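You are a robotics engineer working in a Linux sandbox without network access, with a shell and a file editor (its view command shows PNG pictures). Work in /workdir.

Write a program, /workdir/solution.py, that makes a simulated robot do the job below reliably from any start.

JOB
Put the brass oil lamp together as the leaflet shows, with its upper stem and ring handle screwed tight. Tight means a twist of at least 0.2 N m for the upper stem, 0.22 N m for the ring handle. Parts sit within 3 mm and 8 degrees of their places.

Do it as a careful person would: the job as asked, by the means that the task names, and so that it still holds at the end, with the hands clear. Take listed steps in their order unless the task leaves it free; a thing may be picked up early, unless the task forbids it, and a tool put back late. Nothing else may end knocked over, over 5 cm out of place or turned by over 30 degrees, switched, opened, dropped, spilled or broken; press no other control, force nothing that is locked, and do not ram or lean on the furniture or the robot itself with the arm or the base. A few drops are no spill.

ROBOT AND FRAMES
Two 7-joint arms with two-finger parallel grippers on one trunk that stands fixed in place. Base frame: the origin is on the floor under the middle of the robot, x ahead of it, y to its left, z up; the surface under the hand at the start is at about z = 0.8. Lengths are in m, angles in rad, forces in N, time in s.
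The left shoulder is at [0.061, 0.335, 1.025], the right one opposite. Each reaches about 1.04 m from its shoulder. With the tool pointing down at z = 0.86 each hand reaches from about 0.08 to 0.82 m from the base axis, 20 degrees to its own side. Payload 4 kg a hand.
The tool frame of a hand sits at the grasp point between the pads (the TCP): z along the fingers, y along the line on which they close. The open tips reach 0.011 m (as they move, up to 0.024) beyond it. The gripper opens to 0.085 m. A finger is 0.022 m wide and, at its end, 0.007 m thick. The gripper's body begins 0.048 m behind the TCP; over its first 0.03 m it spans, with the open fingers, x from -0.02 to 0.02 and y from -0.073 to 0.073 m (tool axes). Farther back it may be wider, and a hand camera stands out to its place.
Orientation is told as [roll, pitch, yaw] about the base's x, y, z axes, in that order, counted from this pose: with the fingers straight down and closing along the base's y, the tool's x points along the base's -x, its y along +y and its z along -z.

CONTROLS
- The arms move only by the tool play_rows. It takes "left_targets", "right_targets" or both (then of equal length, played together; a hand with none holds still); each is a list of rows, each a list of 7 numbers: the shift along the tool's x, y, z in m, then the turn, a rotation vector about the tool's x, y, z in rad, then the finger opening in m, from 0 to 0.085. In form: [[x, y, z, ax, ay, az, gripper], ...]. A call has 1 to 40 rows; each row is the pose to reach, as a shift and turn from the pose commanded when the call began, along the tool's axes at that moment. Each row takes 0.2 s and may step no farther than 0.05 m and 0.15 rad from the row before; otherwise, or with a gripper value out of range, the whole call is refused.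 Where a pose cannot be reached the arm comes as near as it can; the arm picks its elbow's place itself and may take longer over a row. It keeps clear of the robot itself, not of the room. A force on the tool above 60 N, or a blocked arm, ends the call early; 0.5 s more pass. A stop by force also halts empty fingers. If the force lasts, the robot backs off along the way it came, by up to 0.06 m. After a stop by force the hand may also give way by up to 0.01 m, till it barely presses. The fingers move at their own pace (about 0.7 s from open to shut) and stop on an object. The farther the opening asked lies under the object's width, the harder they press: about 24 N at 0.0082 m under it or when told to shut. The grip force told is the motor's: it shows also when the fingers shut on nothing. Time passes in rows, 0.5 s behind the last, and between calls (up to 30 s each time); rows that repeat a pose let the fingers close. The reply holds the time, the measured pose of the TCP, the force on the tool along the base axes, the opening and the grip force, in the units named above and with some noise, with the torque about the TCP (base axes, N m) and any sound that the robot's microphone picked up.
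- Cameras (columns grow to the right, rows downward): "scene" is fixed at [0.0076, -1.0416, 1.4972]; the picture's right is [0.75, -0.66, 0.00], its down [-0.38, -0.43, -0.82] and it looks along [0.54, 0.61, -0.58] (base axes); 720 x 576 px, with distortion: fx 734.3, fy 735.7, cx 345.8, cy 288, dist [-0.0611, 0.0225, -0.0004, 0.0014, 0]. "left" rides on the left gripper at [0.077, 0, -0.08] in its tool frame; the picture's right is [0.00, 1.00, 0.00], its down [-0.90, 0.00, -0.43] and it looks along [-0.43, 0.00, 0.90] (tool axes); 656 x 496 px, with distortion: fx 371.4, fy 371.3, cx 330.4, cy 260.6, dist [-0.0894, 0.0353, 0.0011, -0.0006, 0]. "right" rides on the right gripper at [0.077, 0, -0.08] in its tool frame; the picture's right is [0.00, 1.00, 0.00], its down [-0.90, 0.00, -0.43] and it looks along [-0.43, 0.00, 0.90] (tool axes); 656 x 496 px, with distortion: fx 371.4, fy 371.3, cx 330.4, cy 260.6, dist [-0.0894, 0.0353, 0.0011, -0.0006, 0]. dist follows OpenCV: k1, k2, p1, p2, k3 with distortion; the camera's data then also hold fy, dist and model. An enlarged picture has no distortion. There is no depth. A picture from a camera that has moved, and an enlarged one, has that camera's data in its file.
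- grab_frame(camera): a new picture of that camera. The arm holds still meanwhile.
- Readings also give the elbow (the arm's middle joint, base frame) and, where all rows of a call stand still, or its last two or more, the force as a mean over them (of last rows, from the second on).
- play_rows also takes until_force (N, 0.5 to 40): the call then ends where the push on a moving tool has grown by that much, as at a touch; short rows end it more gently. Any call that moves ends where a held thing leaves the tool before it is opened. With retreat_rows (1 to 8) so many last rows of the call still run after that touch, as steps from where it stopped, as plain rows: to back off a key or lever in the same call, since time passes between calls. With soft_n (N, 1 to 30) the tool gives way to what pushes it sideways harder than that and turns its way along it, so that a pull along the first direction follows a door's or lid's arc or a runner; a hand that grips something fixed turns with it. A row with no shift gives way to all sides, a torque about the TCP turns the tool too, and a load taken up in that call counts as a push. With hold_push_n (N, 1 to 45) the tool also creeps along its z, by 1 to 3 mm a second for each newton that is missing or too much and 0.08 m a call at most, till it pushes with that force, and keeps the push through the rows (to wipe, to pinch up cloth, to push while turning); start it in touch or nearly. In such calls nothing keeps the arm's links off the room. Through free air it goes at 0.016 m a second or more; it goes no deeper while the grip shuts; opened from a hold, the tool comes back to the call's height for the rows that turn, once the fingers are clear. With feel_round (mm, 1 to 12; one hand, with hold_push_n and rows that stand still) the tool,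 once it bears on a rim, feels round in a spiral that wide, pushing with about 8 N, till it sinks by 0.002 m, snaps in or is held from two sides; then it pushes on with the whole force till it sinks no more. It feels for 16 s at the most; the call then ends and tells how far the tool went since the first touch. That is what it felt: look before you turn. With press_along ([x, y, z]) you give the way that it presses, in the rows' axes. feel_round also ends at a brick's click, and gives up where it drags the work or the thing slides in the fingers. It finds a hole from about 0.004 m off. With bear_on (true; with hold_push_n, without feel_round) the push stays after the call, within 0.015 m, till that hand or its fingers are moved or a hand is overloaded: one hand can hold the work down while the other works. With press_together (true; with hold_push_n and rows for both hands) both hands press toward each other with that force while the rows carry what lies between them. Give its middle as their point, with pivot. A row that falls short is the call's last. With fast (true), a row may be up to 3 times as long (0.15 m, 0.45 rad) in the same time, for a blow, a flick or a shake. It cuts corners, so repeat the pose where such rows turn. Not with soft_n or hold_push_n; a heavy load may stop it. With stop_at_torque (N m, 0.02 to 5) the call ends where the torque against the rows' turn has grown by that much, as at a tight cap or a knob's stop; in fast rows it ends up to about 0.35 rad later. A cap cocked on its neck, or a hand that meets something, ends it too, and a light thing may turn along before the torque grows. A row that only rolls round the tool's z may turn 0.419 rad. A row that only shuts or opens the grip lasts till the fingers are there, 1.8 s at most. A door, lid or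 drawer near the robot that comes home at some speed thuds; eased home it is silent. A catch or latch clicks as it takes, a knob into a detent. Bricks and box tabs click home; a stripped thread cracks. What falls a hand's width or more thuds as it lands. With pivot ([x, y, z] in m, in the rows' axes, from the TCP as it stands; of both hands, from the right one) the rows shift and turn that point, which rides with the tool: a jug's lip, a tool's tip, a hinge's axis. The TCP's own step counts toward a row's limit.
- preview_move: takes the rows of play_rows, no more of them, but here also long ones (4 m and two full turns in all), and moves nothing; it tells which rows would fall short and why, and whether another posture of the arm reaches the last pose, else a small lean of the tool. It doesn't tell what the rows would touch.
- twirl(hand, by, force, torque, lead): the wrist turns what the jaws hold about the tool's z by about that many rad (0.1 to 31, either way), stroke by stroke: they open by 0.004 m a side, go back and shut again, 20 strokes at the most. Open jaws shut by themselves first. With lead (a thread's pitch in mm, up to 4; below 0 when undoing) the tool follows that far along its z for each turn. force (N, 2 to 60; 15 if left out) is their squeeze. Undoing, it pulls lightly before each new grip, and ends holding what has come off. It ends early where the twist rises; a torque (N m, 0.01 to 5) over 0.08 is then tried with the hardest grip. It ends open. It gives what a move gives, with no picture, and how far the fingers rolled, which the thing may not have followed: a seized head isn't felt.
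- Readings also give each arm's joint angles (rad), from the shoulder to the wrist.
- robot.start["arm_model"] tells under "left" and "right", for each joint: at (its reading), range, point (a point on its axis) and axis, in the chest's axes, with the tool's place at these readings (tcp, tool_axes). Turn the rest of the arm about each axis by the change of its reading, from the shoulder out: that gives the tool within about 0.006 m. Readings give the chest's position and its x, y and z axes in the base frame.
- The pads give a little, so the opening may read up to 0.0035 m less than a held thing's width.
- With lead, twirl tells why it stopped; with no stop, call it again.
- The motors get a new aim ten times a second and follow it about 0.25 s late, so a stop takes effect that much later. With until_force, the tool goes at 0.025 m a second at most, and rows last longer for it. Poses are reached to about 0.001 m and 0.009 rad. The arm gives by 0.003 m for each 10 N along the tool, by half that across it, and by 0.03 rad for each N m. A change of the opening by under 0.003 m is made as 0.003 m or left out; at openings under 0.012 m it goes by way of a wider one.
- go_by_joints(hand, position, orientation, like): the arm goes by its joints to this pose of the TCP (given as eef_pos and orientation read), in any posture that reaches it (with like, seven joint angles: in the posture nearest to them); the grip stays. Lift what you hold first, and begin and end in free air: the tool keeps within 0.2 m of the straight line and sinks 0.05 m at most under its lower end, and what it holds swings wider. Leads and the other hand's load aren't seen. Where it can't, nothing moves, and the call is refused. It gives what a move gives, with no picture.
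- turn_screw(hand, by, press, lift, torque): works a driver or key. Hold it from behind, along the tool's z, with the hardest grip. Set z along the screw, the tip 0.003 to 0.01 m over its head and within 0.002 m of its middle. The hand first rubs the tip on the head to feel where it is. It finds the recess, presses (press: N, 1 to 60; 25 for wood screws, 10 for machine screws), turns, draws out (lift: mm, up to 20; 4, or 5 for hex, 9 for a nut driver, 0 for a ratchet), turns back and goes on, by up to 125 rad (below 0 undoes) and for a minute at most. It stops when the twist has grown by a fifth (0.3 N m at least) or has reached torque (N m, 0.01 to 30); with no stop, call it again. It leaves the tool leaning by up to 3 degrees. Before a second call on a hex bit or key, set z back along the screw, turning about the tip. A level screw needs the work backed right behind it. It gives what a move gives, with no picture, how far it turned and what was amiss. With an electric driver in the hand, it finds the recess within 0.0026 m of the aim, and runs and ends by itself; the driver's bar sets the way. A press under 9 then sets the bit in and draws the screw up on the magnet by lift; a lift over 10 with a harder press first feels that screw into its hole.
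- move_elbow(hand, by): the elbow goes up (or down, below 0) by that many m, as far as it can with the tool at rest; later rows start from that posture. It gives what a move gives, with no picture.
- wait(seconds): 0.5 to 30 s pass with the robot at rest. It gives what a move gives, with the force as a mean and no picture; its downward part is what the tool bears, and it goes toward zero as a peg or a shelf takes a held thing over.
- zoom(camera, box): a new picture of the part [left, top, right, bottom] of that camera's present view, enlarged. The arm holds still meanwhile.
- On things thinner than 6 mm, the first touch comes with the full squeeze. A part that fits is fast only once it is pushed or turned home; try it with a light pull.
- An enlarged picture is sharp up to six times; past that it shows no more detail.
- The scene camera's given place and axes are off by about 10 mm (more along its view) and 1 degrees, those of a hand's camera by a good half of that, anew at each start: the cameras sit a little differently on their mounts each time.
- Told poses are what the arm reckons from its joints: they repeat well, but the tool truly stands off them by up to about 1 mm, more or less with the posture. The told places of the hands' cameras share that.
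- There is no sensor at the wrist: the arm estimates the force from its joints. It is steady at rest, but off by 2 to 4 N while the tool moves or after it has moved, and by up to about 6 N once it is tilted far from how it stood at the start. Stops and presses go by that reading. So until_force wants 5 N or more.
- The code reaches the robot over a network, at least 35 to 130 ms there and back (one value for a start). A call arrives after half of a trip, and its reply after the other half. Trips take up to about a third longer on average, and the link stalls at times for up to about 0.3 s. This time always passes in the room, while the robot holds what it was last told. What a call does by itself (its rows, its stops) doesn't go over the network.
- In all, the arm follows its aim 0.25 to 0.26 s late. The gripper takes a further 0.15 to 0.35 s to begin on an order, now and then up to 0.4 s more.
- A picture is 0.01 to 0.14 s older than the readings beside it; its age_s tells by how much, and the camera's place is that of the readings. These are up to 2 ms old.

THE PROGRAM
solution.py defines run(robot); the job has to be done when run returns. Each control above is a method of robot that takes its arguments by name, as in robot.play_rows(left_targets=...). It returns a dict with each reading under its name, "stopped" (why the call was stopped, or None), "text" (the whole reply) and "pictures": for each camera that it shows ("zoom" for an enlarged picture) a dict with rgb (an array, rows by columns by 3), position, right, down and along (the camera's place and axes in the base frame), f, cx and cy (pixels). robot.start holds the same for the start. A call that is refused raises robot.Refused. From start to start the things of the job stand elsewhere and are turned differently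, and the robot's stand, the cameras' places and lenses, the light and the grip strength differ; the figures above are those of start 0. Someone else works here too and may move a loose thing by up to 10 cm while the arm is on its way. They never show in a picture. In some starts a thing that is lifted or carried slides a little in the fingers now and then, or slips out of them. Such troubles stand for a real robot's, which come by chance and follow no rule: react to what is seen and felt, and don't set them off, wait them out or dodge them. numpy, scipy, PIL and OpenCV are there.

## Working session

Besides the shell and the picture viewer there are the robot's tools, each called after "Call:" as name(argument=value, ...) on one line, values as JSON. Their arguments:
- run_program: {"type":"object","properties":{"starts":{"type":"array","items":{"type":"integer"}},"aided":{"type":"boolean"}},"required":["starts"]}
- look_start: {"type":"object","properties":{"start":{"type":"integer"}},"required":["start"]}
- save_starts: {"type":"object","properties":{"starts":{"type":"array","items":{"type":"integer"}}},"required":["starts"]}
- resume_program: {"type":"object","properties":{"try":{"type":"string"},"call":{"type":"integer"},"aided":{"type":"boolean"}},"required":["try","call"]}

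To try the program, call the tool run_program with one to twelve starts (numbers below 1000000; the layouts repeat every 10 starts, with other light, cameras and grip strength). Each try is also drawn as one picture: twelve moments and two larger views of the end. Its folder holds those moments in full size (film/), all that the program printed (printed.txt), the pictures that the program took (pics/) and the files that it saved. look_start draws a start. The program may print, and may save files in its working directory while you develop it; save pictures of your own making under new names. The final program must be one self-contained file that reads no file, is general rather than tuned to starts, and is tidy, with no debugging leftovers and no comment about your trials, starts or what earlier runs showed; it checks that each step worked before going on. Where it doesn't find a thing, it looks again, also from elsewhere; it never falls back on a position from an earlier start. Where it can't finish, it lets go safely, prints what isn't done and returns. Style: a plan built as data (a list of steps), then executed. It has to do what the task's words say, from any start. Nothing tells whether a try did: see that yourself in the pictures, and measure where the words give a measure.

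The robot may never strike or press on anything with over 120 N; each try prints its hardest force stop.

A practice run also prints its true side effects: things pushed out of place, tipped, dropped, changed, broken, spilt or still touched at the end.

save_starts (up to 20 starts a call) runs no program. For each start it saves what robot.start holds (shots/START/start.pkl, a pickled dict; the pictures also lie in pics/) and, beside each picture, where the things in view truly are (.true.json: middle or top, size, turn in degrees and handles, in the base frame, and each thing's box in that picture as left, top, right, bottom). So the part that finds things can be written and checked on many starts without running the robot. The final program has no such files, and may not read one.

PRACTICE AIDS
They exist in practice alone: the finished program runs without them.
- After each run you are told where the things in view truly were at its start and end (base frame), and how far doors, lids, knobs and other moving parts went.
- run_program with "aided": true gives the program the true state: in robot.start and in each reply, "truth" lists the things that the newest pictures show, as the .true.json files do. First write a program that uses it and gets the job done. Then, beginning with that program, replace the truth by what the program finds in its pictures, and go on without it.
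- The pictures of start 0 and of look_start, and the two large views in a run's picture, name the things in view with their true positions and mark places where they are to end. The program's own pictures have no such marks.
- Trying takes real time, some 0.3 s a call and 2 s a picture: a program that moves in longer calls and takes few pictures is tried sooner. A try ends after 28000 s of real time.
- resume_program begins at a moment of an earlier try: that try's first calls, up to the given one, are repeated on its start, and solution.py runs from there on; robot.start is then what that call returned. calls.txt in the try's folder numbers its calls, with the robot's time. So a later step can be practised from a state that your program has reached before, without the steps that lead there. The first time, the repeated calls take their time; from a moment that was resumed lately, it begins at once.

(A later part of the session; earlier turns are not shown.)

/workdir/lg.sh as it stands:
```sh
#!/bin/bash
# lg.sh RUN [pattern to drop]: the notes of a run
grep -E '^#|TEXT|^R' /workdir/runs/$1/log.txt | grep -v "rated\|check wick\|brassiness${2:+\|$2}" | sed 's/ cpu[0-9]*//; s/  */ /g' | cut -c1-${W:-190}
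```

Call:
run_program(starts=[50,51,52,53,54,55,56,57,58,59])

```text
start 50: the program ran to its end; ended at 1623 s after 824 calls; force stops 0; side effects: none; picture: runs/036_start50/film.png
truly, at the start (base frame, m): lamp foot middle [0.65, -0.06, 0.886], turned -90.0 degrees; baluster middle [0.509, 0.169, 0.833], turned -5.0 degrees; drip pan middle [0.675, 0.24, 0.822], turned -90.0 degrees; brass bead middle [0.478, 0.046, 0.814], turned -65.0 degrees; oil font middle [0.66, 0.11, 0.834], turned -45.0 degrees; wick holder middle [0.52, 0.27, 0.822], turned -90.0 degrees; wick holder middle [0.52, 0.22, 0.822], turned -90.0 degrees; wick holder middle [0.57, 0.27, 0.822], turned -90.0 degrees; wick holder middle [0.57, 0.22, 0.822], turned -90.0 degrees; font lid middle [0.535, -0.095, 0.81], turned -62.0 degrees; shade bar middle [0.53, -0.261, 0.822], turned 30.0 degrees; fluted collar middle [0.646, -0.362, 0.82], turned 92.0 degrees; lamp shade middle [0.7, -0.22, 0.85], turned 0.0 degrees; lamp shade middle [0.7, -0.295, 0.85], turned 0.0 degrees; upper stem middle [0.708, -0.39, 0.826], turned 56.0 degrees; ring handle middle [0.565, -0.351, 0.822], turned -12.0 degrees
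truly, at the end (base frame, m): lamp foot middle [0.57, -0.028, 0.886], turned -80.0 degrees; baluster middle [0.569, -0.028, 0.847], turned -8.0 degrees; drip pan middle [0.569, -0.028, 0.874], turned 123.0 degrees; brass bead middle [0.569, -0.028, 0.891], turned -26.0 degrees; oil font middle [0.569, -0.028, 0.92], turned -49.0 degrees; wick holder middle [0.531, 0.016, 0.946], turned -129.0 degrees; wick holder middle [0.525, -0.066, 0.946], turned -172.0 degrees; wick holder middle [0.607, -0.072, 0.946], turned -81.0 degrees; wick holder middle [0.612, 0.01, 0.946], turned -111.0 degrees; font lid middle [0.569, -0.027, 0.95], turned -78.0 degrees; shade bar middle [0.569, -0.028, 1.008], turned 36.0 degrees; fluted collar middle [0.57, -0.028, 1.02], turned 147.0 degrees; lamp shade middle [0.522, -0.062, 1.039], turned 35.0 degrees; lamp shade middle [0.548, -0.195, 0.816], turned -14.0 degrees; upper stem middle [0.57, -0.028, 0.998], turned -84.0 degrees; ring handle middle [0.57, -0.028, 1.053], turned 121.0 degrees
solution.py:1995: RuntimeWarning: invalid value encountered in divide
  note("check", thing.kind.name, guess.borne / guess.shown, (guess.shown / MM).round(), off / MM, rotvec(guess.T[:3, :3] @ thing.T[:3, :3].T) / DEG)  # dev
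Setback (mount the lamp shade): the lamp shade is not to be seen
Setback (mount the lamp shade): there is no way to bring the lamp shade to its place
Setback (mount the lamp shade): there is no way to bring the lamp shade to its place
Setback (mount the lamp shade): there is no way to bring the lamp shade to its place
Setback (mount the lamp shade): there is no way to bring the lamp shade to its place
Setback (mount the lamp shade): there is no way to bring the lamp shade to its place
Setback (mount the lamp shade): there is no way to bring the lamp shade to its place
Gave up: there is no way to bring the lamp shade to its place. Not done: mount the lamp shade; finish.

start 51: the program ran to its end; ended at 2657 s after 1282 calls; force stops 0; side effects: none; picture: runs/036_start51/film.png
truly, at the start (base frame, m): lamp foot middle [0.7, -0.01, 0.886], turned -90.0 degrees; baluster middle [0.585, 0.2, 0.833], turned -90.0 degrees; drip pan middle [0.68, 0.355, 0.821], turned -96.0 degrees; brass bead middle [0.562, 0.123, 0.823], turned -165.0 degrees; oil font middle [0.71, 0.16, 0.834], turned -45.0 degrees; wick holder middle [0.57, 0.32, 0.822], turned -90.0 degrees; wick holder middle [0.57, 0.27, 0.822], turned -90.0 degrees; wick holder middle [0.556, 0.382, 0.808], turned 177.0 degrees; wick holder middle [0.62, 0.27, 0.822], turned -90.0 degrees; font lid middle [0.605, -0.134, 0.824], turned 150.0 degrees; shade bar middle [0.666, -0.206, 0.822], turned -93.0 degrees; fluted collar middle [0.659, -0.337, 0.82], turned -157.0 degrees; lamp shade middle [0.752, -0.181, 0.85], turned -3.0 degrees; lamp shade middle [0.748, -0.256, 0.85], turned -3.0 degrees; upper stem middle [0.567, -0.24, 0.826], turned 90.0 degrees; ring handle middle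 [0.711, -0.264, 0.822], turned -39.0 degrees
truly, at the end (base frame, m): lamp foot middle [0.583, -0.035, 0.886], turned -77.0 degrees; baluster middle [0.583, -0.035, 0.847], turned -113.0 degrees; drip pan middle [0.583, -0.035, 0.874], turned 135.0 degrees; brass bead middle [0.583, -0.035, 0.891], turned -157.0 degrees; oil font middle [0.583, -0.035, 0.92], turned -67.0 degrees; wick holder middle [0.606, -0.088, 0.946], turned -123.0 degrees; wick holder middle [0.564, -0.045, 0.877], turned 62.0 degrees; wick holder middle [0.637, -0.013, 0.946], turned 154.0 degrees; wick holder middle [0.561, 0.018, 0.946], turned -96.0 degrees; font lid middle [0.582, -0.035, 0.95], turned 87.0 degrees; shade bar middle [0.666, -0.206, 0.822], turned -93.0 degrees; fluted collar middle [0.659, -0.337, 0.82], turned -157.0 degrees; lamp shade middle [0.752, -0.181, 0.85], turned -3.0 degrees; lamp shade middle [0.748, -0.256, 0.85], turned -3.0 degrees; upper stem middle [0.583, -0.035, 0.998], turned -110.0 degrees; ring handle middle [0.711, -0.264, 0.822], turned -39.0 degrees
Setback (mount the font lid): the font lid is not where it was
solution.py:1995: RuntimeWarning: invalid value encountered in divide
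  note("check", thing.kind.name, guess.borne / guess.shown, (guess.shown / MM).round(), off / MM, rotvec(guess.T[:3, :3] @ thing.T[:3, :3].T) / DEG)  # dev
Setback (screw the upper stem): not in its seat: wick holder
Setback (mount the wick holder): the wick holder is not to be seen
Setback (mount the wick holder): the wick holder is not to be seen
Setback (mount the wick holder): the wick holder is not to be seen
Setback (mount the wick holder): the wick holder is not to be seen
Setback (mount the wick holder): the wick holder is not to be seen
Setback (mount the wick holder): the wick holder is not to be seen
Setback (mount the wick holder): the wick holder is not to be seen
Gave up: the wick holder is not to be seen. Not done: mount the wick holder; screw the upper stem; mount the shade bar; mount the fluted collar; mount the ring handle; screw the ring handle; mount the lamp shade; mount the lamp shade; finish.

start 52: the program ran to its end; ended at 1698 s after 861 calls; force stops 0; side effects: none; picture: runs/036_start52/film.png
truly, at the start (base frame, m): lamp foot middle [0.712, -0.027, 0.886], turned -88.0 degrees; baluster middle [0.546, 0.218, 0.833], turned -37.0 degrees; drip pan middle [0.724, 0.28, 0.822], turned -91.0 degrees; brass bead middle [0.541, 0.101, 0.823], turned -112.0 degrees; oil font middle [0.708, 0.15, 0.834], turned -46.0 degrees; wick holder middle [0.547, 0.374, 0.808], turned -177.0 degrees; wick holder middle [0.569, 0.261, 0.822], turned -91.0 degrees; wick holder middle [0.619, 0.311, 0.822], turned -91.0 degrees; wick holder middle [0.619, 0.261, 0.822], turned -91.0 degrees; font lid middle [0.643, -0.223, 0.824], turned 75.0 degrees; shade bar middle [0.605, -0.043, 0.808], turned 65.0 degrees; fluted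 collar middle [0.705, -0.304, 0.82], turned -6.0 degrees; lamp shade middle [0.75, -0.17, 0.85], turned 0.0 degrees; lamp shade middle [0.75, -0.245, 0.85], turned 0.0 degrees; upper stem middle [0.836, -0.203, 0.812], turned -169.0 degrees; ring handle middle [0.692, -0.16, 0.822], turned -4.0 degrees
truly, at the end (base frame, m): lamp foot middle [0.593, -0.043, 0.886], turned -79.0 degrees; baluster middle [0.593, -0.043, 0.847], turned 25.0 degrees; drip pan middle [0.593, -0.042, 0.874], turned 162.0 degrees; brass bead middle [0.593, -0.042, 0.891], turned -140.0 degrees; oil font middle [0.593, -0.042, 0.92], turned -39.0 degrees; wick holder middle [0.629, 0.003, 0.946], turned -84.0 degrees; wick holder middle [0.638, -0.079, 0.946], turned -120.0 degrees; wick holder middle [0.548, -0.006, 0.946], turned -131.0 degrees; wick holder middle [0.557, -0.087, 0.946], turned -126.0 degrees; font lid middle [0.593, -0.043, 0.95], turned 72.0 degrees; shade bar middle [0.593, -0.042, 1.008], turned 132.0 degrees; fluted collar middle [0.592, -0.042, 1.02], turned -25.0 degrees; lamp shade middle [0.554, 0.001, 1.039], turned -48.0 degrees; lamp shade middle [0.632, -0.085, 1.039], turned -47.0 degrees; upper stem middle [0.593, -0.043, 0.998], turned -52.0 degrees; ring handle middle [0.593, -0.043, 1.053], turned 132.0 degrees
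Setback (mount the baluster): the baluster is not where it was
solution.py:1995: RuntimeWarning: invalid value encountered in divide
  note("check", thing.kind.name, guess.borne / guess.shown, (guess.shown / MM).round(), off / MM, rotvec(guess.T[:3, :3] @ thing.T[:3, :3].T) / DEG)  # dev
Setback (screw the upper stem): the right arm was stopped: stopped in row 1 (right hand): the held thing left the tool; the commanded pose is now the measured one
The lamp is together.

start 53: the program ran to its end; ended at 3149 s after 1505 calls; force stops 0; side effects: velon wick0 on the floor; picture: runs/036_start53/film.png
truly, at the start (base frame, m): lamp foot middle [0.674, -0.021, 0.886], turned -91.0 degrees; baluster middle [0.516, 0.234, 0.833], turned -18.0 degrees; drip pan middle [0.669, 0.339, 0.822], turned 178.0 degrees; brass bead middle [0.535, 0.135, 0.823], turned -90.0 degrees; oil font middle [0.666, 0.174, 0.834], turned 91.0 degrees; wick holder middle [0.52, 0.32, 0.822], turned -90.0 degrees; wick holder middle [0.539, 0.081, 0.818], turned -64.0 degrees; wick holder middle [0.55, 0.359, 0.818], turned 25.0 degrees; wick holder middle [0.482, 0.176, 0.818], turned 76.0 degrees; font lid middle [0.525, -0.146, 0.824], turned -67.0 degrees; shade bar middle [0.615, -0.2, 0.822], turned -90.0 degrees; fluted collar middle [0.621, -0.394, 0.806], turned 36.0 degrees; lamp shade middle [0.7, -0.17, 0.85], turned 0.0 degrees; lamp shade middle [0.7, -0.245, 0.85], turned 0.0 degrees; upper stem middle [0.736, -0.348, 0.828], turned -33.0 degrees; ring handle middle [0.559, -0.344, 0.821], turned 13.0 degrees
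truly, at the end (base frame, m): lamp foot middle [0.526, -0.04, 0.886], turned -63.0 degrees; baluster middle [0.525, -0.039, 0.847], turned -34.0 degrees; drip pan middle [0.525, -0.039, 0.874], turned 60.0 degrees; brass bead middle [0.525, -0.04, 0.891], turned -99.0 degrees; oil font middle [0.525, -0.04, 0.92], turned 38.0 degrees; wick holder middle [0.57, -0.004, 0.946], turned -134.0 degrees; wick holder middle [0.489, 0.006, 0.946], turned -99.0 degrees; wick holder middle [0.561, -0.086, 0.946], turned 29.0 degrees; font lid middle [0.525, -0.04, 0.95], turned -106.0 degrees; shade bar middle [0.615, -0.2, 0.822], turned -90.0 degrees; fluted collar middle [0.621, -0.394, 0.806], turned 36.0 degrees; lamp shade middle [0.7, -0.17, 0.85], turned 0.0 degrees; lamp shade middle [0.7, -0.245, 0.85], turned 0.0 degrees; upper stem middle [0.526, -0.04, 0.998], turned -139.0 degrees; ring handle middle [0.558, -0.344, 0.821], turned 13.0 degrees; oil lamp upper board middle [0.615, -0.235, 0.813], turned -90.0 degrees
solution.py:1995: RuntimeWarning: invalid value encountered in divide
  note("check", thing.kind.name, guess.borne / guess.shown, (guess.shown / MM).round(), off / MM, rotvec(guess.T[:3, :3] @ thing.T[:3, :3].T) / DEG)  # dev
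Setback (screw the upper stem): not in its seat: wick holder, wick holder
Setback (mount the wick holder): the wick holder is not to be seen
Setback (mount the wick holder): the wick holder is not to be seen
Setback (mount the wick holder): the wick holder is not to be seen
Setback (mount the wick holder): the wick holder is not to be seen
Setback (mount the wick holder): the wick holder is not to be seen
Setback (mount the wick holder): the wick holder is not to be seen
Setback (mount the wick holder): the wick holder is not to be seen
Gave up: the wick holder is not to be seen. Not done: mount the wick holder; screw the upper stem; mount the shade bar; mount the fluted collar; mount the ring handle; screw the ring handle; mount the lamp shade; mount the lamp shade; finish.

start 54: the program ran to its end; ended at 2760 s after 1276 calls; force stops 0; side effects: none; picture: runs/036_start54/film.png
truly, at the start (base frame, m): lamp foot middle [0.699, -0.064, 0.886], turned -92.0 degrees; baluster middle [0.544, 0.227, 0.833], turned -55.0 degrees; drip pan middle [0.725, 0.24, 0.822], turned -90.0 degrees; brass bead middle [0.554, 0.136, 0.823], turned -3.0 degrees; oil font middle [0.71, 0.11, 0.834], turned -45.0 degrees; wick holder middle [0.57, 0.27, 0.822], turned -90.0 degrees; wick holder middle [0.564, 0.31, 0.818], turned -158.0 degrees; wick holder middle [0.62, 0.27, 0.822], turned -90.0 degrees; wick holder middle [0.62, 0.22, 0.822], turned -90.0 degrees; font lid middle [0.585, -0.205, 0.824], turned -90.0 degrees; shade bar middle [0.659, -0.288, 0.822], turned -178.0 degrees; fluted collar middle [0.578, -0.378, 0.82], turned -52.0 degrees; lamp shade middle [0.75, -0.22, 0.85], turned 0.0 degrees; lamp shade middle [0.75, -0.295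, 0.85], turned 0.0 degrees; upper stem middle [0.785, -0.186, 0.826], turned -169.0 degrees; ring handle middle [0.639, -0.388, 0.822], turned -136.0 degrees
truly, at the end (base frame, m): lamp foot middle [0.608, -0.09, 0.886], turned -76.0 degrees; baluster middle [0.607, -0.091, 0.847], turned -12.0 degrees; drip pan middle [0.608, -0.09, 0.874], turned 155.0 degrees; brass bead middle [0.608, -0.09, 0.891], turned -18.0 degrees; oil font middle [0.608, -0.09, 0.92], turned -49.0 degrees; wick holder middle [0.57, -0.047, 0.946], turned -139.0 degrees; wick holder middle [0.652, -0.052, 0.946], turned -138.0 degrees; wick holder middle [0.646, -0.134, 0.946], turned -129.0 degrees; wick holder middle [0.565, -0.128, 0.946], turned -110.0 degrees; font lid middle [0.607, -0.091, 0.95], turned -10.0 degrees; shade bar middle [0.608, -0.091, 1.008], turned -135.0 degrees; fluted collar middle [0.607, -0.091, 1.02], turned -60.0 degrees; lamp shade middle [0.75, -0.22, 0.85], turned 0.0 degrees; upper stem middle [0.608, -0.09, 0.998], turned -149.0 degrees; ring handle middle [0.6, -0.08, 1.056], turned -109.0 degrees; oil lamp upper board middle [0.665, -0.285, 0.813], turned -90.0 degrees
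truly, parts that move: monday lid of the morning pill box turns from 0 (shut) to 110 (open) degrees: -0 at the start, -0 to -0 on the way, -0 at the end; bread grater crank turns from 0 (shut) to 360 (open) degrees: 0 at the start, 0 to 0 on the way, 0 at the end
solution.py:1995: RuntimeWarning: invalid value encountered in divide
  note("check", thing.kind.name, guess.borne / guess.shown, (guess.shown / MM).round(), off / MM, rotvec(guess.T[:3, :3] @ thing.T[:3, :3].T) / DEG)  # dev
Setback (screw the upper stem): the right arm was stopped: stopped in row 1 (right hand): the held thing left the tool; the commanded pose is now the measured one
Setback (mount the ring handle): not in its seat: ring handle
Setback (mount the ring handle): the ring handle is not to be seen
Setback (mount the ring handle): the ring handle is not to be seen
Setback (mount the ring handle): the ring handle is not to be seen
Setback (mount the ring handle): the ring handle is not to be seen
Setback (mount the ring handle): the ring handle is not to be seen
Setback (mount the ring handle): the ring handle is not to be seen
Gave up: the ring handle is not to be seen. Not done: mount the ring handle; screw the ring handle; mount the lamp shade; mount the lamp shade; finish.

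start 55: the program ran to its end; ended at 1893 s after 949 calls; force stops 0; side effects: none; picture: runs/036_start55/film.png
truly, at the start (base frame, m): lamp foot middle [0.645, 0.08, 0.886], turned -89.0 degrees; baluster middle [0.497, 0.307, 0.833], turned -112.0 degrees; drip pan middle [0.675, 0.39, 0.822], turned -90.0 degrees; brass bead middle [0.493, 0.247, 0.823], turned 118.0 degrees; oil font middle [0.66, 0.26, 0.834], turned -45.0 degrees; wick holder middle [0.52, 0.42, 0.822], turned -90.0 degrees; wick holder middle [0.52, 0.37, 0.822], turned -90.0 degrees; wick holder middle [0.503, 0.46, 0.818], turned -167.0 degrees; wick holder middle [0.57, 0.37, 0.822], turned -90.0 degrees; font lid middle [0.652, -0.049, 0.824], turned -100.0 degrees; shade bar middle [0.6, -0.169, 0.822], turned 81.0 degrees; fluted collar middle [0.562, -0.04, 0.82], turned -2.0 degrees; lamp shade middle [0.7, -0.07, 0.85], turned 0.0 degrees; lamp shade middle [0.7, -0.145, 0.85], turned 0.0 degrees; upper stem middle [0.501, -0.211, 0.826], turned -66.0 degrees; ring handle middle [0.545, -0.21, 0.842], turned -90.0 degrees
truly, at the end (base frame, m): lamp foot middle [0.538, 0.074, 0.886], turned -76.0 degrees; baluster middle [0.538, 0.074, 0.847], turned -121.0 degrees; drip pan middle [0.538, 0.074, 0.874], turned 121.0 degrees; brass bead middle [0.538, 0.074, 0.891], turned 94.0 degrees; oil font middle [0.538, 0.073, 0.92], turned -54.0 degrees; wick holder middle [0.572, 0.027, 0.946], turned 74.0 degrees; wick holder middle [0.491, 0.04, 0.946], turned -175.0 degrees; wick holder middle [0.585, 0.108, 0.946], turned -147.0 degrees; wick holder middle [0.504, 0.12, 0.946], turned -146.0 degrees; font lid middle [0.538, 0.074, 0.95], turned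 -139.0 degrees; shade bar middle [0.538, 0.074, 1.008], turned 37.0 degrees; fluted collar middle [0.537, 0.073, 1.02], turned -5.0 degrees; lamp shade middle [0.584, 0.109, 1.039], turned 37.0 degrees; lamp shade middle [0.492, 0.039, 1.039], turned 37.0 degrees; upper stem middle [0.538, 0.074, 0.998], turned -145.0 degrees; ring handle middle [0.538, 0.074, 1.053], turned -134.0 degrees
solution.py:1995: RuntimeWarning: invalid value encountered in divide
  note("check", thing.kind.name, guess.borne / guess.shown, (guess.shown / MM).round(), off / MM, rotvec(guess.T[:3, :3] @ thing.T[:3, :3].T) / DEG)  # dev
Setback (screw the upper stem): the upper stem does not get tight
The lamp is together.

start 56: the program ran to its end; ended at 1762 s after 904 calls; force stops 0; side effects: none; picture: runs/036_start56/film.png
truly, at the start (base frame, m): lamp foot middle [0.7, 0.04, 0.886], turned -90.0 degrees; baluster middle [0.585, 0.25, 0.833], turned -90.0 degrees; drip pan middle [0.725, 0.34, 0.822], turned -90.0 degrees; brass bead middle [0.558, 0.171, 0.823], turned -17.0 degrees; oil font middle [0.71, 0.21, 0.834], turned -45.0 degrees; wick holder middle [0.566, 0.43, 0.808], turned -1.0 degrees; wick holder middle [0.531, 0.264, 0.818], turned 39.0 degrees; wick holder middle [0.532, 0.325, 0.818], turned -82.0 degrees; wick holder middle [0.62, 0.32, 0.822], turned -90.0 degrees; font lid middle [0.585, -0.041, 0.818], turned 131.0 degrees; shade bar middle [0.703, -0.145, 0.822], turned 102.0 degrees; fluted collar middle [0.615, -0.123, 0.82], turned -20.0 degrees; lamp shade middle [0.75, -0.12, 0.85], turned 0.0 degrees; lamp shade middle [0.75, -0.195, 0.85], turned 0.0 degrees; upper stem middle [0.774, -0.291, 0.826], turned 78.0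 degrees; ring handle middle [0.694, -0.277, 0.822], turned -94.0 degrees
truly, at the end (base frame, m): lamp foot middle [0.608, 0.068, 0.886], turned -109.0 degrees; baluster middle [0.608, 0.068, 0.847], turned -57.0 degrees; drip pan middle [0.607, 0.069, 0.874], turned -60.0 degrees; brass bead middle [0.608, 0.068, 0.891], turned 89.0 degrees; oil font middle [0.608, 0.068, 0.92], turned -92.0 degrees; wick holder middle [0.611, 0.126, 0.946], turned -155.0 degrees; wick holder middle [0.606, 0.011, 0.946], turned -11.0 degrees; wick holder middle [0.666, 0.066, 0.946], turned -134.0 degrees; wick holder middle [0.551, 0.071, 0.946], turned -115.0 degrees; font lid middle [0.608, 0.069, 0.95], turned 95.0 degrees; shade bar middle [0.609, 0.068, 1.008], turned 84.0 degrees; fluted collar middle [0.608, 0.069, 1.02], turned -43.0 degrees; lamp shade middle [0.603, 0.01, 1.039], turned -96.0 degrees; lamp shade middle [0.614, 0.126, 1.039], turned -96.0 degrees; upper stem middle [0.608, 0.068, 0.998], turned -179.0 degrees; ring handle middle [0.608, 0.068, 1.053], turned 129.0 degrees
Setback (mount the drip pan): the drip pan is not where it was
solution.py:1995: RuntimeWarning: invalid value encountered in divide
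  note("check", thing.kind.name, guess.borne / guess.shown, (guess.shown / MM).round(), off / MM, rotvec(guess.T[:3, :3] @ thing.T[:3, :3].T) / DEG)  # dev
solution.py:1957: RuntimeWarning: invalid value encountered in divide
  note("sight", thing.kind.name, held.borne / held.shown, D[:3, 3] / MM, rotvec(D[:3, :3]) / DEG, "lamp", lamp.borne / lamp.shown, (lamp.shown / MM).round(), (lamp.T - host.T)[:3, 3] / MM, heading(lamp.T @ inv(host.T)) / DEG)  # dev
Setback (screw the upper stem): the left arm was stopped: stopped in row 1 (left hand): the held thing left the tool; the commanded pose is now the measured one
The lamp is together.

start 57: the program ran to its end; ended at 1942 s after 965 calls; force stops 0; side effects: none; picture: runs/036_start57/film.png
truly, at the start (base frame, m): lamp foot middle [0.65, -0.017, 0.886], turned -88.0 degrees; baluster middle [0.566, 0.268, 0.833], turned -139.0 degrees; drip pan middle [0.728, 0.341, 0.822], turned -26.0 degrees; brass bead middle [0.542, 0.172, 0.823], turned -68.0 degrees; oil font middle [0.71, 0.16, 0.834], turned -45.0 degrees; wick holder middle [0.57, 0.32, 0.822], turned -90.0 degrees; wick holder middle [0.532, 0.354, 0.818], turned 102.0 degrees; wick holder middle [0.62, 0.32, 0.822], turned -90.0 degrees; wick holder middle [0.58, 0.082, 0.818], turned -76.0 degrees; font lid middle [0.688, -0.202, 0.824], turned -107.0 degrees; shade bar middle [0.678, -0.295, 0.822], turned -172.0 degrees; fluted collar middle [0.724, -0.123, 0.82], turned 168.0 degrees; lamp shade middle [0.756, -0.169, 0.85], turned 0.0 degrees; lamp shade middle [0.757, -0.244, 0.85], turned 0.0 degrees; upper stem middle [0.786, -0.379, 0.812], turned -79.0 degrees; ring handle middle [0.603, -0.367, 0.817],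 turned 57.0 degrees
truly, at the end (base frame, m): lamp foot middle [0.585, -0.041, 0.886], turned -80.0 degrees; baluster middle [0.585, -0.04, 0.847], turned 50.0 degrees; drip pan middle [0.585, -0.04, 0.874], turned -139.0 degrees; brass bead middle [0.585, -0.041, 0.891], turned -76.0 degrees; oil font middle [0.585, -0.04, 0.92], turned -59.0 degrees; wick holder middle [0.536, -0.069, 0.946], turned -146.0 degrees; wick holder middle [0.615, -0.09, 0.946], turned 46.0 degrees; wick holder middle [0.556, 0.01, 0.946], turned -122.0 degrees; wick holder middle [0.635, -0.01, 0.946], turned -64.0 degrees; font lid middle [0.586, -0.041, 0.95], turned -115.0 degrees; shade bar middle [0.585, -0.041, 1.008], turned -164.0 degrees; fluted collar middle [0.586, -0.04, 1.02], turned 171.0 degrees; lamp shade middle [0.529, -0.058, 1.039], turned 16.0 degrees; lamp shade middle [0.641, -0.025, 1.039], turned 16.0 degrees; upper stem middle [0.585, -0.041, 0.998], turned 167.0 degrees; ring handle middle [0.585, -0.041, 1.053], turned 130.0 degrees
solution.py:1995: RuntimeWarning: invalid value encountered in divide
  note("check", thing.kind.name, guess.borne / guess.shown, (guess.shown / MM).round(), off / MM, rotvec(guess.T[:3, :3] @ thing.T[:3, :3].T) / DEG)  # dev
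solution.py:1957: RuntimeWarning: invalid value encountered in divide
  note("sight", thing.kind.name, held.borne / held.shown, D[:3, 3] / MM, rotvec(D[:3, :3]) / DEG, "lamp", lamp.borne / lamp.shown, (lamp.shown / MM).round(), (lamp.T - host.T)[:3, 3] / MM, heading(lamp.T @ inv(host.T)) / DEG)  # dev
Setback (mount the fluted collar): the fluted collar slipped out of the fingers
The lamp is together.

start 58: the program ran to its end; ended at 1769 s after 898 calls; force stops 0; side effects: none; picture: runs/036_start58/film.png
truly, at the start (base frame, m): lamp foot middle [0.69, 0.073, 0.886], turned -91.0 degrees; baluster middle [0.584, 0.309, 0.833], turned 70.0 degrees; drip pan middle [0.717, 0.381, 0.822], turned -94.0 degrees; brass bead middle [0.532, 0.236, 0.823], turned -162.0 degrees; oil font middle [0.698, 0.228, 0.834], turned -3.0 degrees; wick holder middle [0.565, 0.421, 0.822], turned -94.0 degrees; wick holder middle [0.561, 0.371, 0.822], turned -94.0 degrees; wick holder middle [0.615, 0.418, 0.822], turned -94.0 degrees; wick holder middle [0.611, 0.368, 0.822], turned -94.0 degrees; font lid middle [0.609, -0.136, 0.824], turned 97.0 degrees; shade bar middle [0.58, -0.029, 0.822], turned 84.0 degrees; fluted collar middle [0.604, -0.269, 0.811], turned 127.0 degrees; lamp shade middle [0.75, -0.07, 0.85], turned 0.0 degrees; lamp shade middle [0.75, -0.145, 0.85], turned 0.0 degrees; upper stem middle [0.784, -0.226, 0.828], turned -33.0 degrees; ring handle middle [0.665, -0.228, 0.822], turned -77.0 degrees
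truly, at the end (base frame, m): lamp foot middle [0.607, 0.119, 0.886], turned -109.0 degrees; baluster middle [0.607, 0.118, 0.847], turned 121.0 degrees; drip pan middle [0.608, 0.118, 0.874], turned 145.0 degrees; brass bead middle [0.607, 0.119, 0.891], turned -151.0 degrees; oil font middle [0.607, 0.119, 0.92], turned -42.0 degrees; wick holder middle [0.568, 0.076, 0.946], turned -161.0 degrees; wick holder middle [0.65, 0.08, 0.946], turned -118.0 degrees; wick holder middle [0.645, 0.162, 0.946], turned 166.0 degrees; wick holder middle [0.563, 0.158, 0.946], turned -135.0 degrees; font lid middle [0.607, 0.118, 0.95], turned 112.0 degrees; shade bar middle [0.607, 0.118, 1.008], turned 36.0 degrees; fluted collar middle [0.607, 0.118, 1.02], turned -88.0 degrees; lamp shade middle [0.56, 0.084, 1.039], turned 37.0 degrees; lamp shade middle [0.654, 0.153, 1.039], turned 36.0 degrees; upper stem middle [0.607, 0.119, 0.998], turned -114.0 degrees; ring handle middle [0.607, 0.119, 1.053], turned 111.0 degrees
Setback (mount the baluster): the baluster is not where it was
solution.py:1995: RuntimeWarning: invalid value encountered in divide
  note("check", thing.kind.name, guess.borne / guess.shown, (guess.shown / MM).round(), off / MM, rotvec(guess.T[:3, :3] @ thing.T[:3, :3].T) / DEG)  # dev
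Setback (screw the upper stem): the left arm was stopped: stopped in row 1 (left hand): the held thing left the tool; the commanded pose is now the measured one
The lamp is together.

start 59: the program ran to its end; ended at 1871 s after 873 calls; force stops 0; side effects: none; picture: runs/036_start59/film.png
truly, at the start (base frame, m): lamp foot middle [0.686, 0.033, 0.886], turned -84.0 degrees; baluster middle [0.509, 0.254, 0.833], turned 113.0 degrees; drip pan middle [0.675, 0.34, 0.822], turned -90.0 degrees; brass bead middle [0.524, 0.19, 0.823], turned 115.0 degrees; oil font middle [0.66, 0.21, 0.834], turned -45.0 degrees; wick holder middle [0.482, 0.348, 0.818], turned -110.0 degrees; wick holder middle [0.52, 0.32, 0.822], turned -90.0 degrees; wick holder middle [0.57, 0.37, 0.822], turned -90.0 degrees; wick holder middle [0.57, 0.32, 0.822], turned -90.0 degrees; font lid middle [0.53, -0.075, 0.824], turned 36.0 degrees; shade bar middle [0.655, -0.146, 0.822], turned -94.0 degrees; fluted collar middle [0.588, -0.322, 0.81], turned 85.0 degrees; lamp shade middle [0.7, -0.12, 0.85], turned 0.0 degrees; lamp shade middle [0.7, -0.195, 0.85], turned 0.0 degrees; upper stem middle [0.776, -0.191, 0.812], turned -7.0 degrees; ring handle middle [0.646, -0.248, 0.822], turned 175.0 degrees
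truly, at the end (base frame, m): lamp foot middle [0.562, 0.069, 0.886], turned -106.0 degrees; baluster middle [0.562, 0.069, 0.847], turned 104.0 degrees; drip pan middle [0.562, 0.069, 0.874], turned 135.0 degrees; brass bead middle [0.562, 0.069, 0.891], turned 85.0 degrees; oil font middle [0.562, 0.068, 0.92], turned -133.0 degrees; wick holder middle [0.602, 0.11, 0.946], turned 175.0 degrees; wick holder middle [0.519, 0.108, 0.946], turned -164.0 degrees; wick holder middle [0.604, 0.028, 0.946], turned -90.0 degrees; wick holder middle [0.523, 0.027, 0.946], turned -138.0 degrees; font lid middle [0.562, 0.069, 0.95], turned 29.0 degrees; shade bar middle [0.562, 0.069, 1.008], turned -138.0 degrees; fluted collar middle [0.562, 0.069, 1.02], turned -91.0 degrees; lamp shade middle [0.604, 0.107, 1.039], turned 42.0 degrees; lamp shade middle [0.518, 0.03, 1.039], turned 42.0 degrees; upper stem middle [0.562, 0.069, 0.998], turned -29.0 degrees; ring handle middle [0.562, 0.069, 1.053], turned 139.0 degrees
solution.py:1995: RuntimeWarning: invalid value encountered in divide
  note("check", thing.kind.name, guess.borne / guess.shown, (guess.shown / MM).round(), off / MM, rotvec(guess.T[:3, :3] @ thing.T[:3, :3].T) / DEG)  # dev
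solution.py:1957: RuntimeWarning: invalid value encountered in divide
  note("sight", thing.kind.name, held.borne / held.shown, D[:3, 3] / MM, rotvec(D[:3, :3]) / DEG, "lamp", lamp.borne / lamp.shown, (lamp.shown / MM).round(), (lamp.T - host.T)[:3, 3] / MM, heading(lamp.T @ inv(host.T)) / DEG)  # dev
The lamp is together.
```

```bash
cd /workdir
for s in 50 51 52 53 54 55 56 57 58 59; do echo "== $s"; grep -n "heard\|thud" runs/036_start$s/log.txt | cut -c1-160; done; ./lg.sh 036_start51 | grep -E "wring|screw|SETB" | cut -c1-140 | head -40
```

```text
== 50
== 51
677:    TEXT heard: thud
== 52
== 53
718:    TEXT heard: thud, thud, thud
== 54
== 55
== 56
== 57
== 58
== 59
# 384 SETBACK mount the font lid the font lid is not where it was
# 489 screw right 0.34 [ 0.38 0.78 -0.39 0.75 0.27 1.65 -0.12]
# 503 wring 3.14 False twist 0.03 [582.96 -34.86 998.54] 0.61 25.50 17.2
# 508 wring 3.14 False twist 0.11 [583.01 -34.71 998.89] 0.63 25.50 18.0
# 513 wring 3.14 False twist -0.02 [583.01 -34.66 998.04] 0.62 25.50 17.7
# 518 wring 3.14 False twist -0.15 [583.06 -34.91 998.44] 0.63 25.50 17.1
# 523 wring 3.14 False twist 0.05 [582.96 -34.66 998.29] 0.61 26.10 18.0
# 528 wring 3.14 True twist -0.08 [582.96 -34.66 998.29] 0.84 26.10 17.8
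# 531 wring 0.07 False twist -0.07 [582.96 -34.66 998.29] 0.77 26.10 30.3
# 536 wring 3.14 False twist 0.02 [582.96 -34.61 997.99] 0.76 26.10 17.2
# 541 wring 3.14 False twist -0.01 [582.96 -34.36 996.79] 0.75 26.10 18.2
# 546 wring 3.14 True twist -0.08 [582.96 -34.36 996.79] 2.54 25.50 18.4
# 549 wring 0.07 False twist 0.17 [582.96 -34.36 996.79] 2.48 25.50 30.8
# 552 wring 0.07 False twist 0.10 [582.96 -34.36 996.79] 2.41 25.50 30.9
# 555 wring 0.07 False twist 0.18 [582.96 -34.36 996.79] 2.35 25.50 30.3
# 558 wring 0.07 True twist 0.04 [582.96 -34.36 996.79] 2.33 25.50 30.6
# 561 wring 0.50 True twist 0.03 [582.96 -34.36 996.79] 2.28 25.50 30.8
# 564 wring 0.50 True twist 0.07 [582.96 -34.36 996.79] 2.28 25.50 30.8
# 567 wring 0.50 False twist 0.11 [582.96 -34.36 996.79] 1.82 23.10 31.2
# 570 wring 0.50 True twist -0.07 [582.96 -34.36 996.79] 1.58 23.10 31.0
# 581 SETBACK screw the upper stem not in its seat: wick holder
# 679 SETBACK mount the wick holder the wick holder is not to be seen
# 782 SETBACK mount the wick holder the wick holder is not to be seen
# 883 SETBACK mount the wick holder the wick holder is not to be seen
# 992 SETBACK mount the wick holder the wick holder is not to be seen
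# 1086 SETBACK mount the wick holder the wick holder is not to be seen
# 1180 SETBACK mount the wick holder the wick holder is not to be seen
# 1279 SETBACK mount the wick holder the wick holder is not to be seen
```

```bash
cd /workdir && ./lg.sh 036_start53 | grep -E "wring|screw|SETB" | cut -c1-140 | head -40; cat raw.sh lg.sh
```

```text
# 424 screw right 0.16 [ 0.34 0.63 -0.46 1.03 0.26 1.53 0.05]
# 437 wring 3.14 False twist 0.05 [526.01 -38.87 999.2 ] 0.68 25.60 17.2
# 442 wring 3.14 True twist -0.03 [526.01 -38.87 999.2 ] 2.40 25.60 17.4
# 445 wring 0.07 False twist 0.03 [526.01 -38.87 999.2 ] 2.34 25.60 26.0
# 450 wring 3.14 False twist -0.10 [526.11 -38.87 998.4 ] 2.32 25.60 17.9
# 455 wring 3.14 False twist 0.10 [526.06 -38.87 998.2 ] 2.31 25.60 18.1
# 460 wring 3.14 False twist 0.00 [526.01 -38.82 998.1 ] 2.31 25.60 18.1
# 465 wring 3.14 False twist -0.04 [526.01 -38.82 998.15] 2.31 25.60 18.0
# 470 wring 3.14 False twist 0.02 [526.21 -39.02 999.55] 2.30 23.20 12.7
# 475 wring 3.14 False twist 0.00 [ 525.71 -38.87 1000.25] 2.31 23.60 1.2
# 480 wring 3.14 False twist 0.01 [ 525.31 -39.22 1000.35] 2.32 23.60 0.1
# 483 wring 0.07 False twist 0.02 [ 525.31 -39.22 1000.35] 2.26 23.20 25.7
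# 488 wring 3.14 False twist -0.08 [ 524.81 -38.87 1000.3 ] 2.24 23.60 0.6
# 491 wring 0.07 False twist -0.01 [ 524.81 -38.87 1000.3 ] 2.17 23.20 25.7
# 496 wring 3.14 False twist -0.01 [ 524.86 -38.92 1000.3 ] 2.17 23.60 0.3
# 499 wring 0.07 False twist -0.01 [ 524.86 -38.92 1000.3 ] 2.11 23.60 25.2
# 504 wring 3.14 False twist -0.03 [524.86 -38.97 999.95] 2.10 23.60 0.1
# 507 wring 0.07 False twist 0.00 [524.86 -38.97 999.95] 2.03 23.20 26.1
# 512 wring 3.14 False twist 0.02 [ 524.86 -39.07 1000. ] 2.04 23.20 0.0
# 515 wring 0.07 False twist 0.01 [ 524.86 -39.07 1000. ] 1.97 22.80 25.6
# 520 wring 3.14 False twist 0.03 [524.96 -39.07 999.9 ] 1.95 23.20 0.0
# 523 wring 0.07 False twist -0.02 [524.96 -39.07 999.9 ] 1.89 23.20 26.5
# 528 wring 3.14 False twist 0.04 [525.21 -38.97 999.9 ] 1.89 23.60 1.1
# 531 wring 0.07 False twist -0.02 [525.21 -38.97 999.9 ] 1.83 23.60 26.1
# 536 wring 3.14 False twist -0.03 [525.41 -38.97 999.55] 1.82 23.60 0.3
# 539 wring 0.07 False twist 0.00 [525.41 -38.97 999.55] 1.76 23.60 26.3
# 544 wring 3.14 False twist -0.03 [525.36 -38.87 999.8 ] 1.75 23.60 0.2
# 547 wring 0.07 False twist 0.05 [525.36 -38.87 999.8 ] 1.69 23.60 25.9
# 552 wring 3.14 False twist 0.01 [524.51 -38.67 999.55] 1.68 23.60 0.2
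# 555 wring 0.07 False twist 0.09 [524.51 -38.67 999.55] 1.62 23.60 25.8
# 558 wring 0.07 False twist 0.02 [524.51 -38.67 999.55] 1.55 23.60 25.7
# 561 wring 0.07 False twist 0.01 [524.51 -38.67 999.55] 1.49 23.60 25.0
# 564 wring 0.07 False twist 0.14 [524.51 -38.67 999.55] 1.42 23.60 25.3
# 567 wring 0.07 False twist 0.03 [524.51 -38.67 999.55] 1.36 23.60 26.6
# 570 wring 0.07 False twist 0.15 [524.51 -38.67 999.55] 1.30 23.60 26.1
# 573 wring 0.07 False twist 0.20 [524.51 -38.67 999.55] 1.24 23.60 25.1
# 576 wring 0.07 False twist 0.12 [524.51 -38.67 999.55] 1.18 23.60 26.4
# 579 wring 0.07 False twist 0.13 [524.51 -38.67 999.55] 1.11 23.60 25.9
# 582 wring 0.07 False twist 0.11 [524.51 -38.67 999.55] 1.06 23.60 26.0
# 587 wring 3.14 False twist -0.05 [524.86 -37.97 999.5 ] 1.03 23.60 0.3
#!/bin/bash
# raw.sh RUN [first last]: the calls of a run, short
awk -v a=${2:-0} -v b=${3:-99999} '{n=($1=="#")?$2:(($1+0>0)?$1:n)} n>=a && n<=b' /workdir/runs/$1/log.txt | grep -v "zoom\|rated" | sed 's/play_rows //; s/  */ /g; s/stopped in row \([0-9]*\).*/STOP\1/; s/ cpu[0-9]*//; s/{.stop_at_torque.: /{/; s/-0\. /0. /g; s/\[ *0. 0. 0. 0. 0. 0. /[g/' | cut -c1-${W:-150}
#!/bin/bash
# lg.sh RUN [pattern to drop]: the notes of a run
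grep -E '^#|TEXT|^R' /workdir/runs/$1/log.txt | grep -v "rated\|check wick\|brassiness${2:+\|$2}" | sed 's/ cpu[0-9]*//; s/  */ /g' | cut -c1-${W:-190}
```

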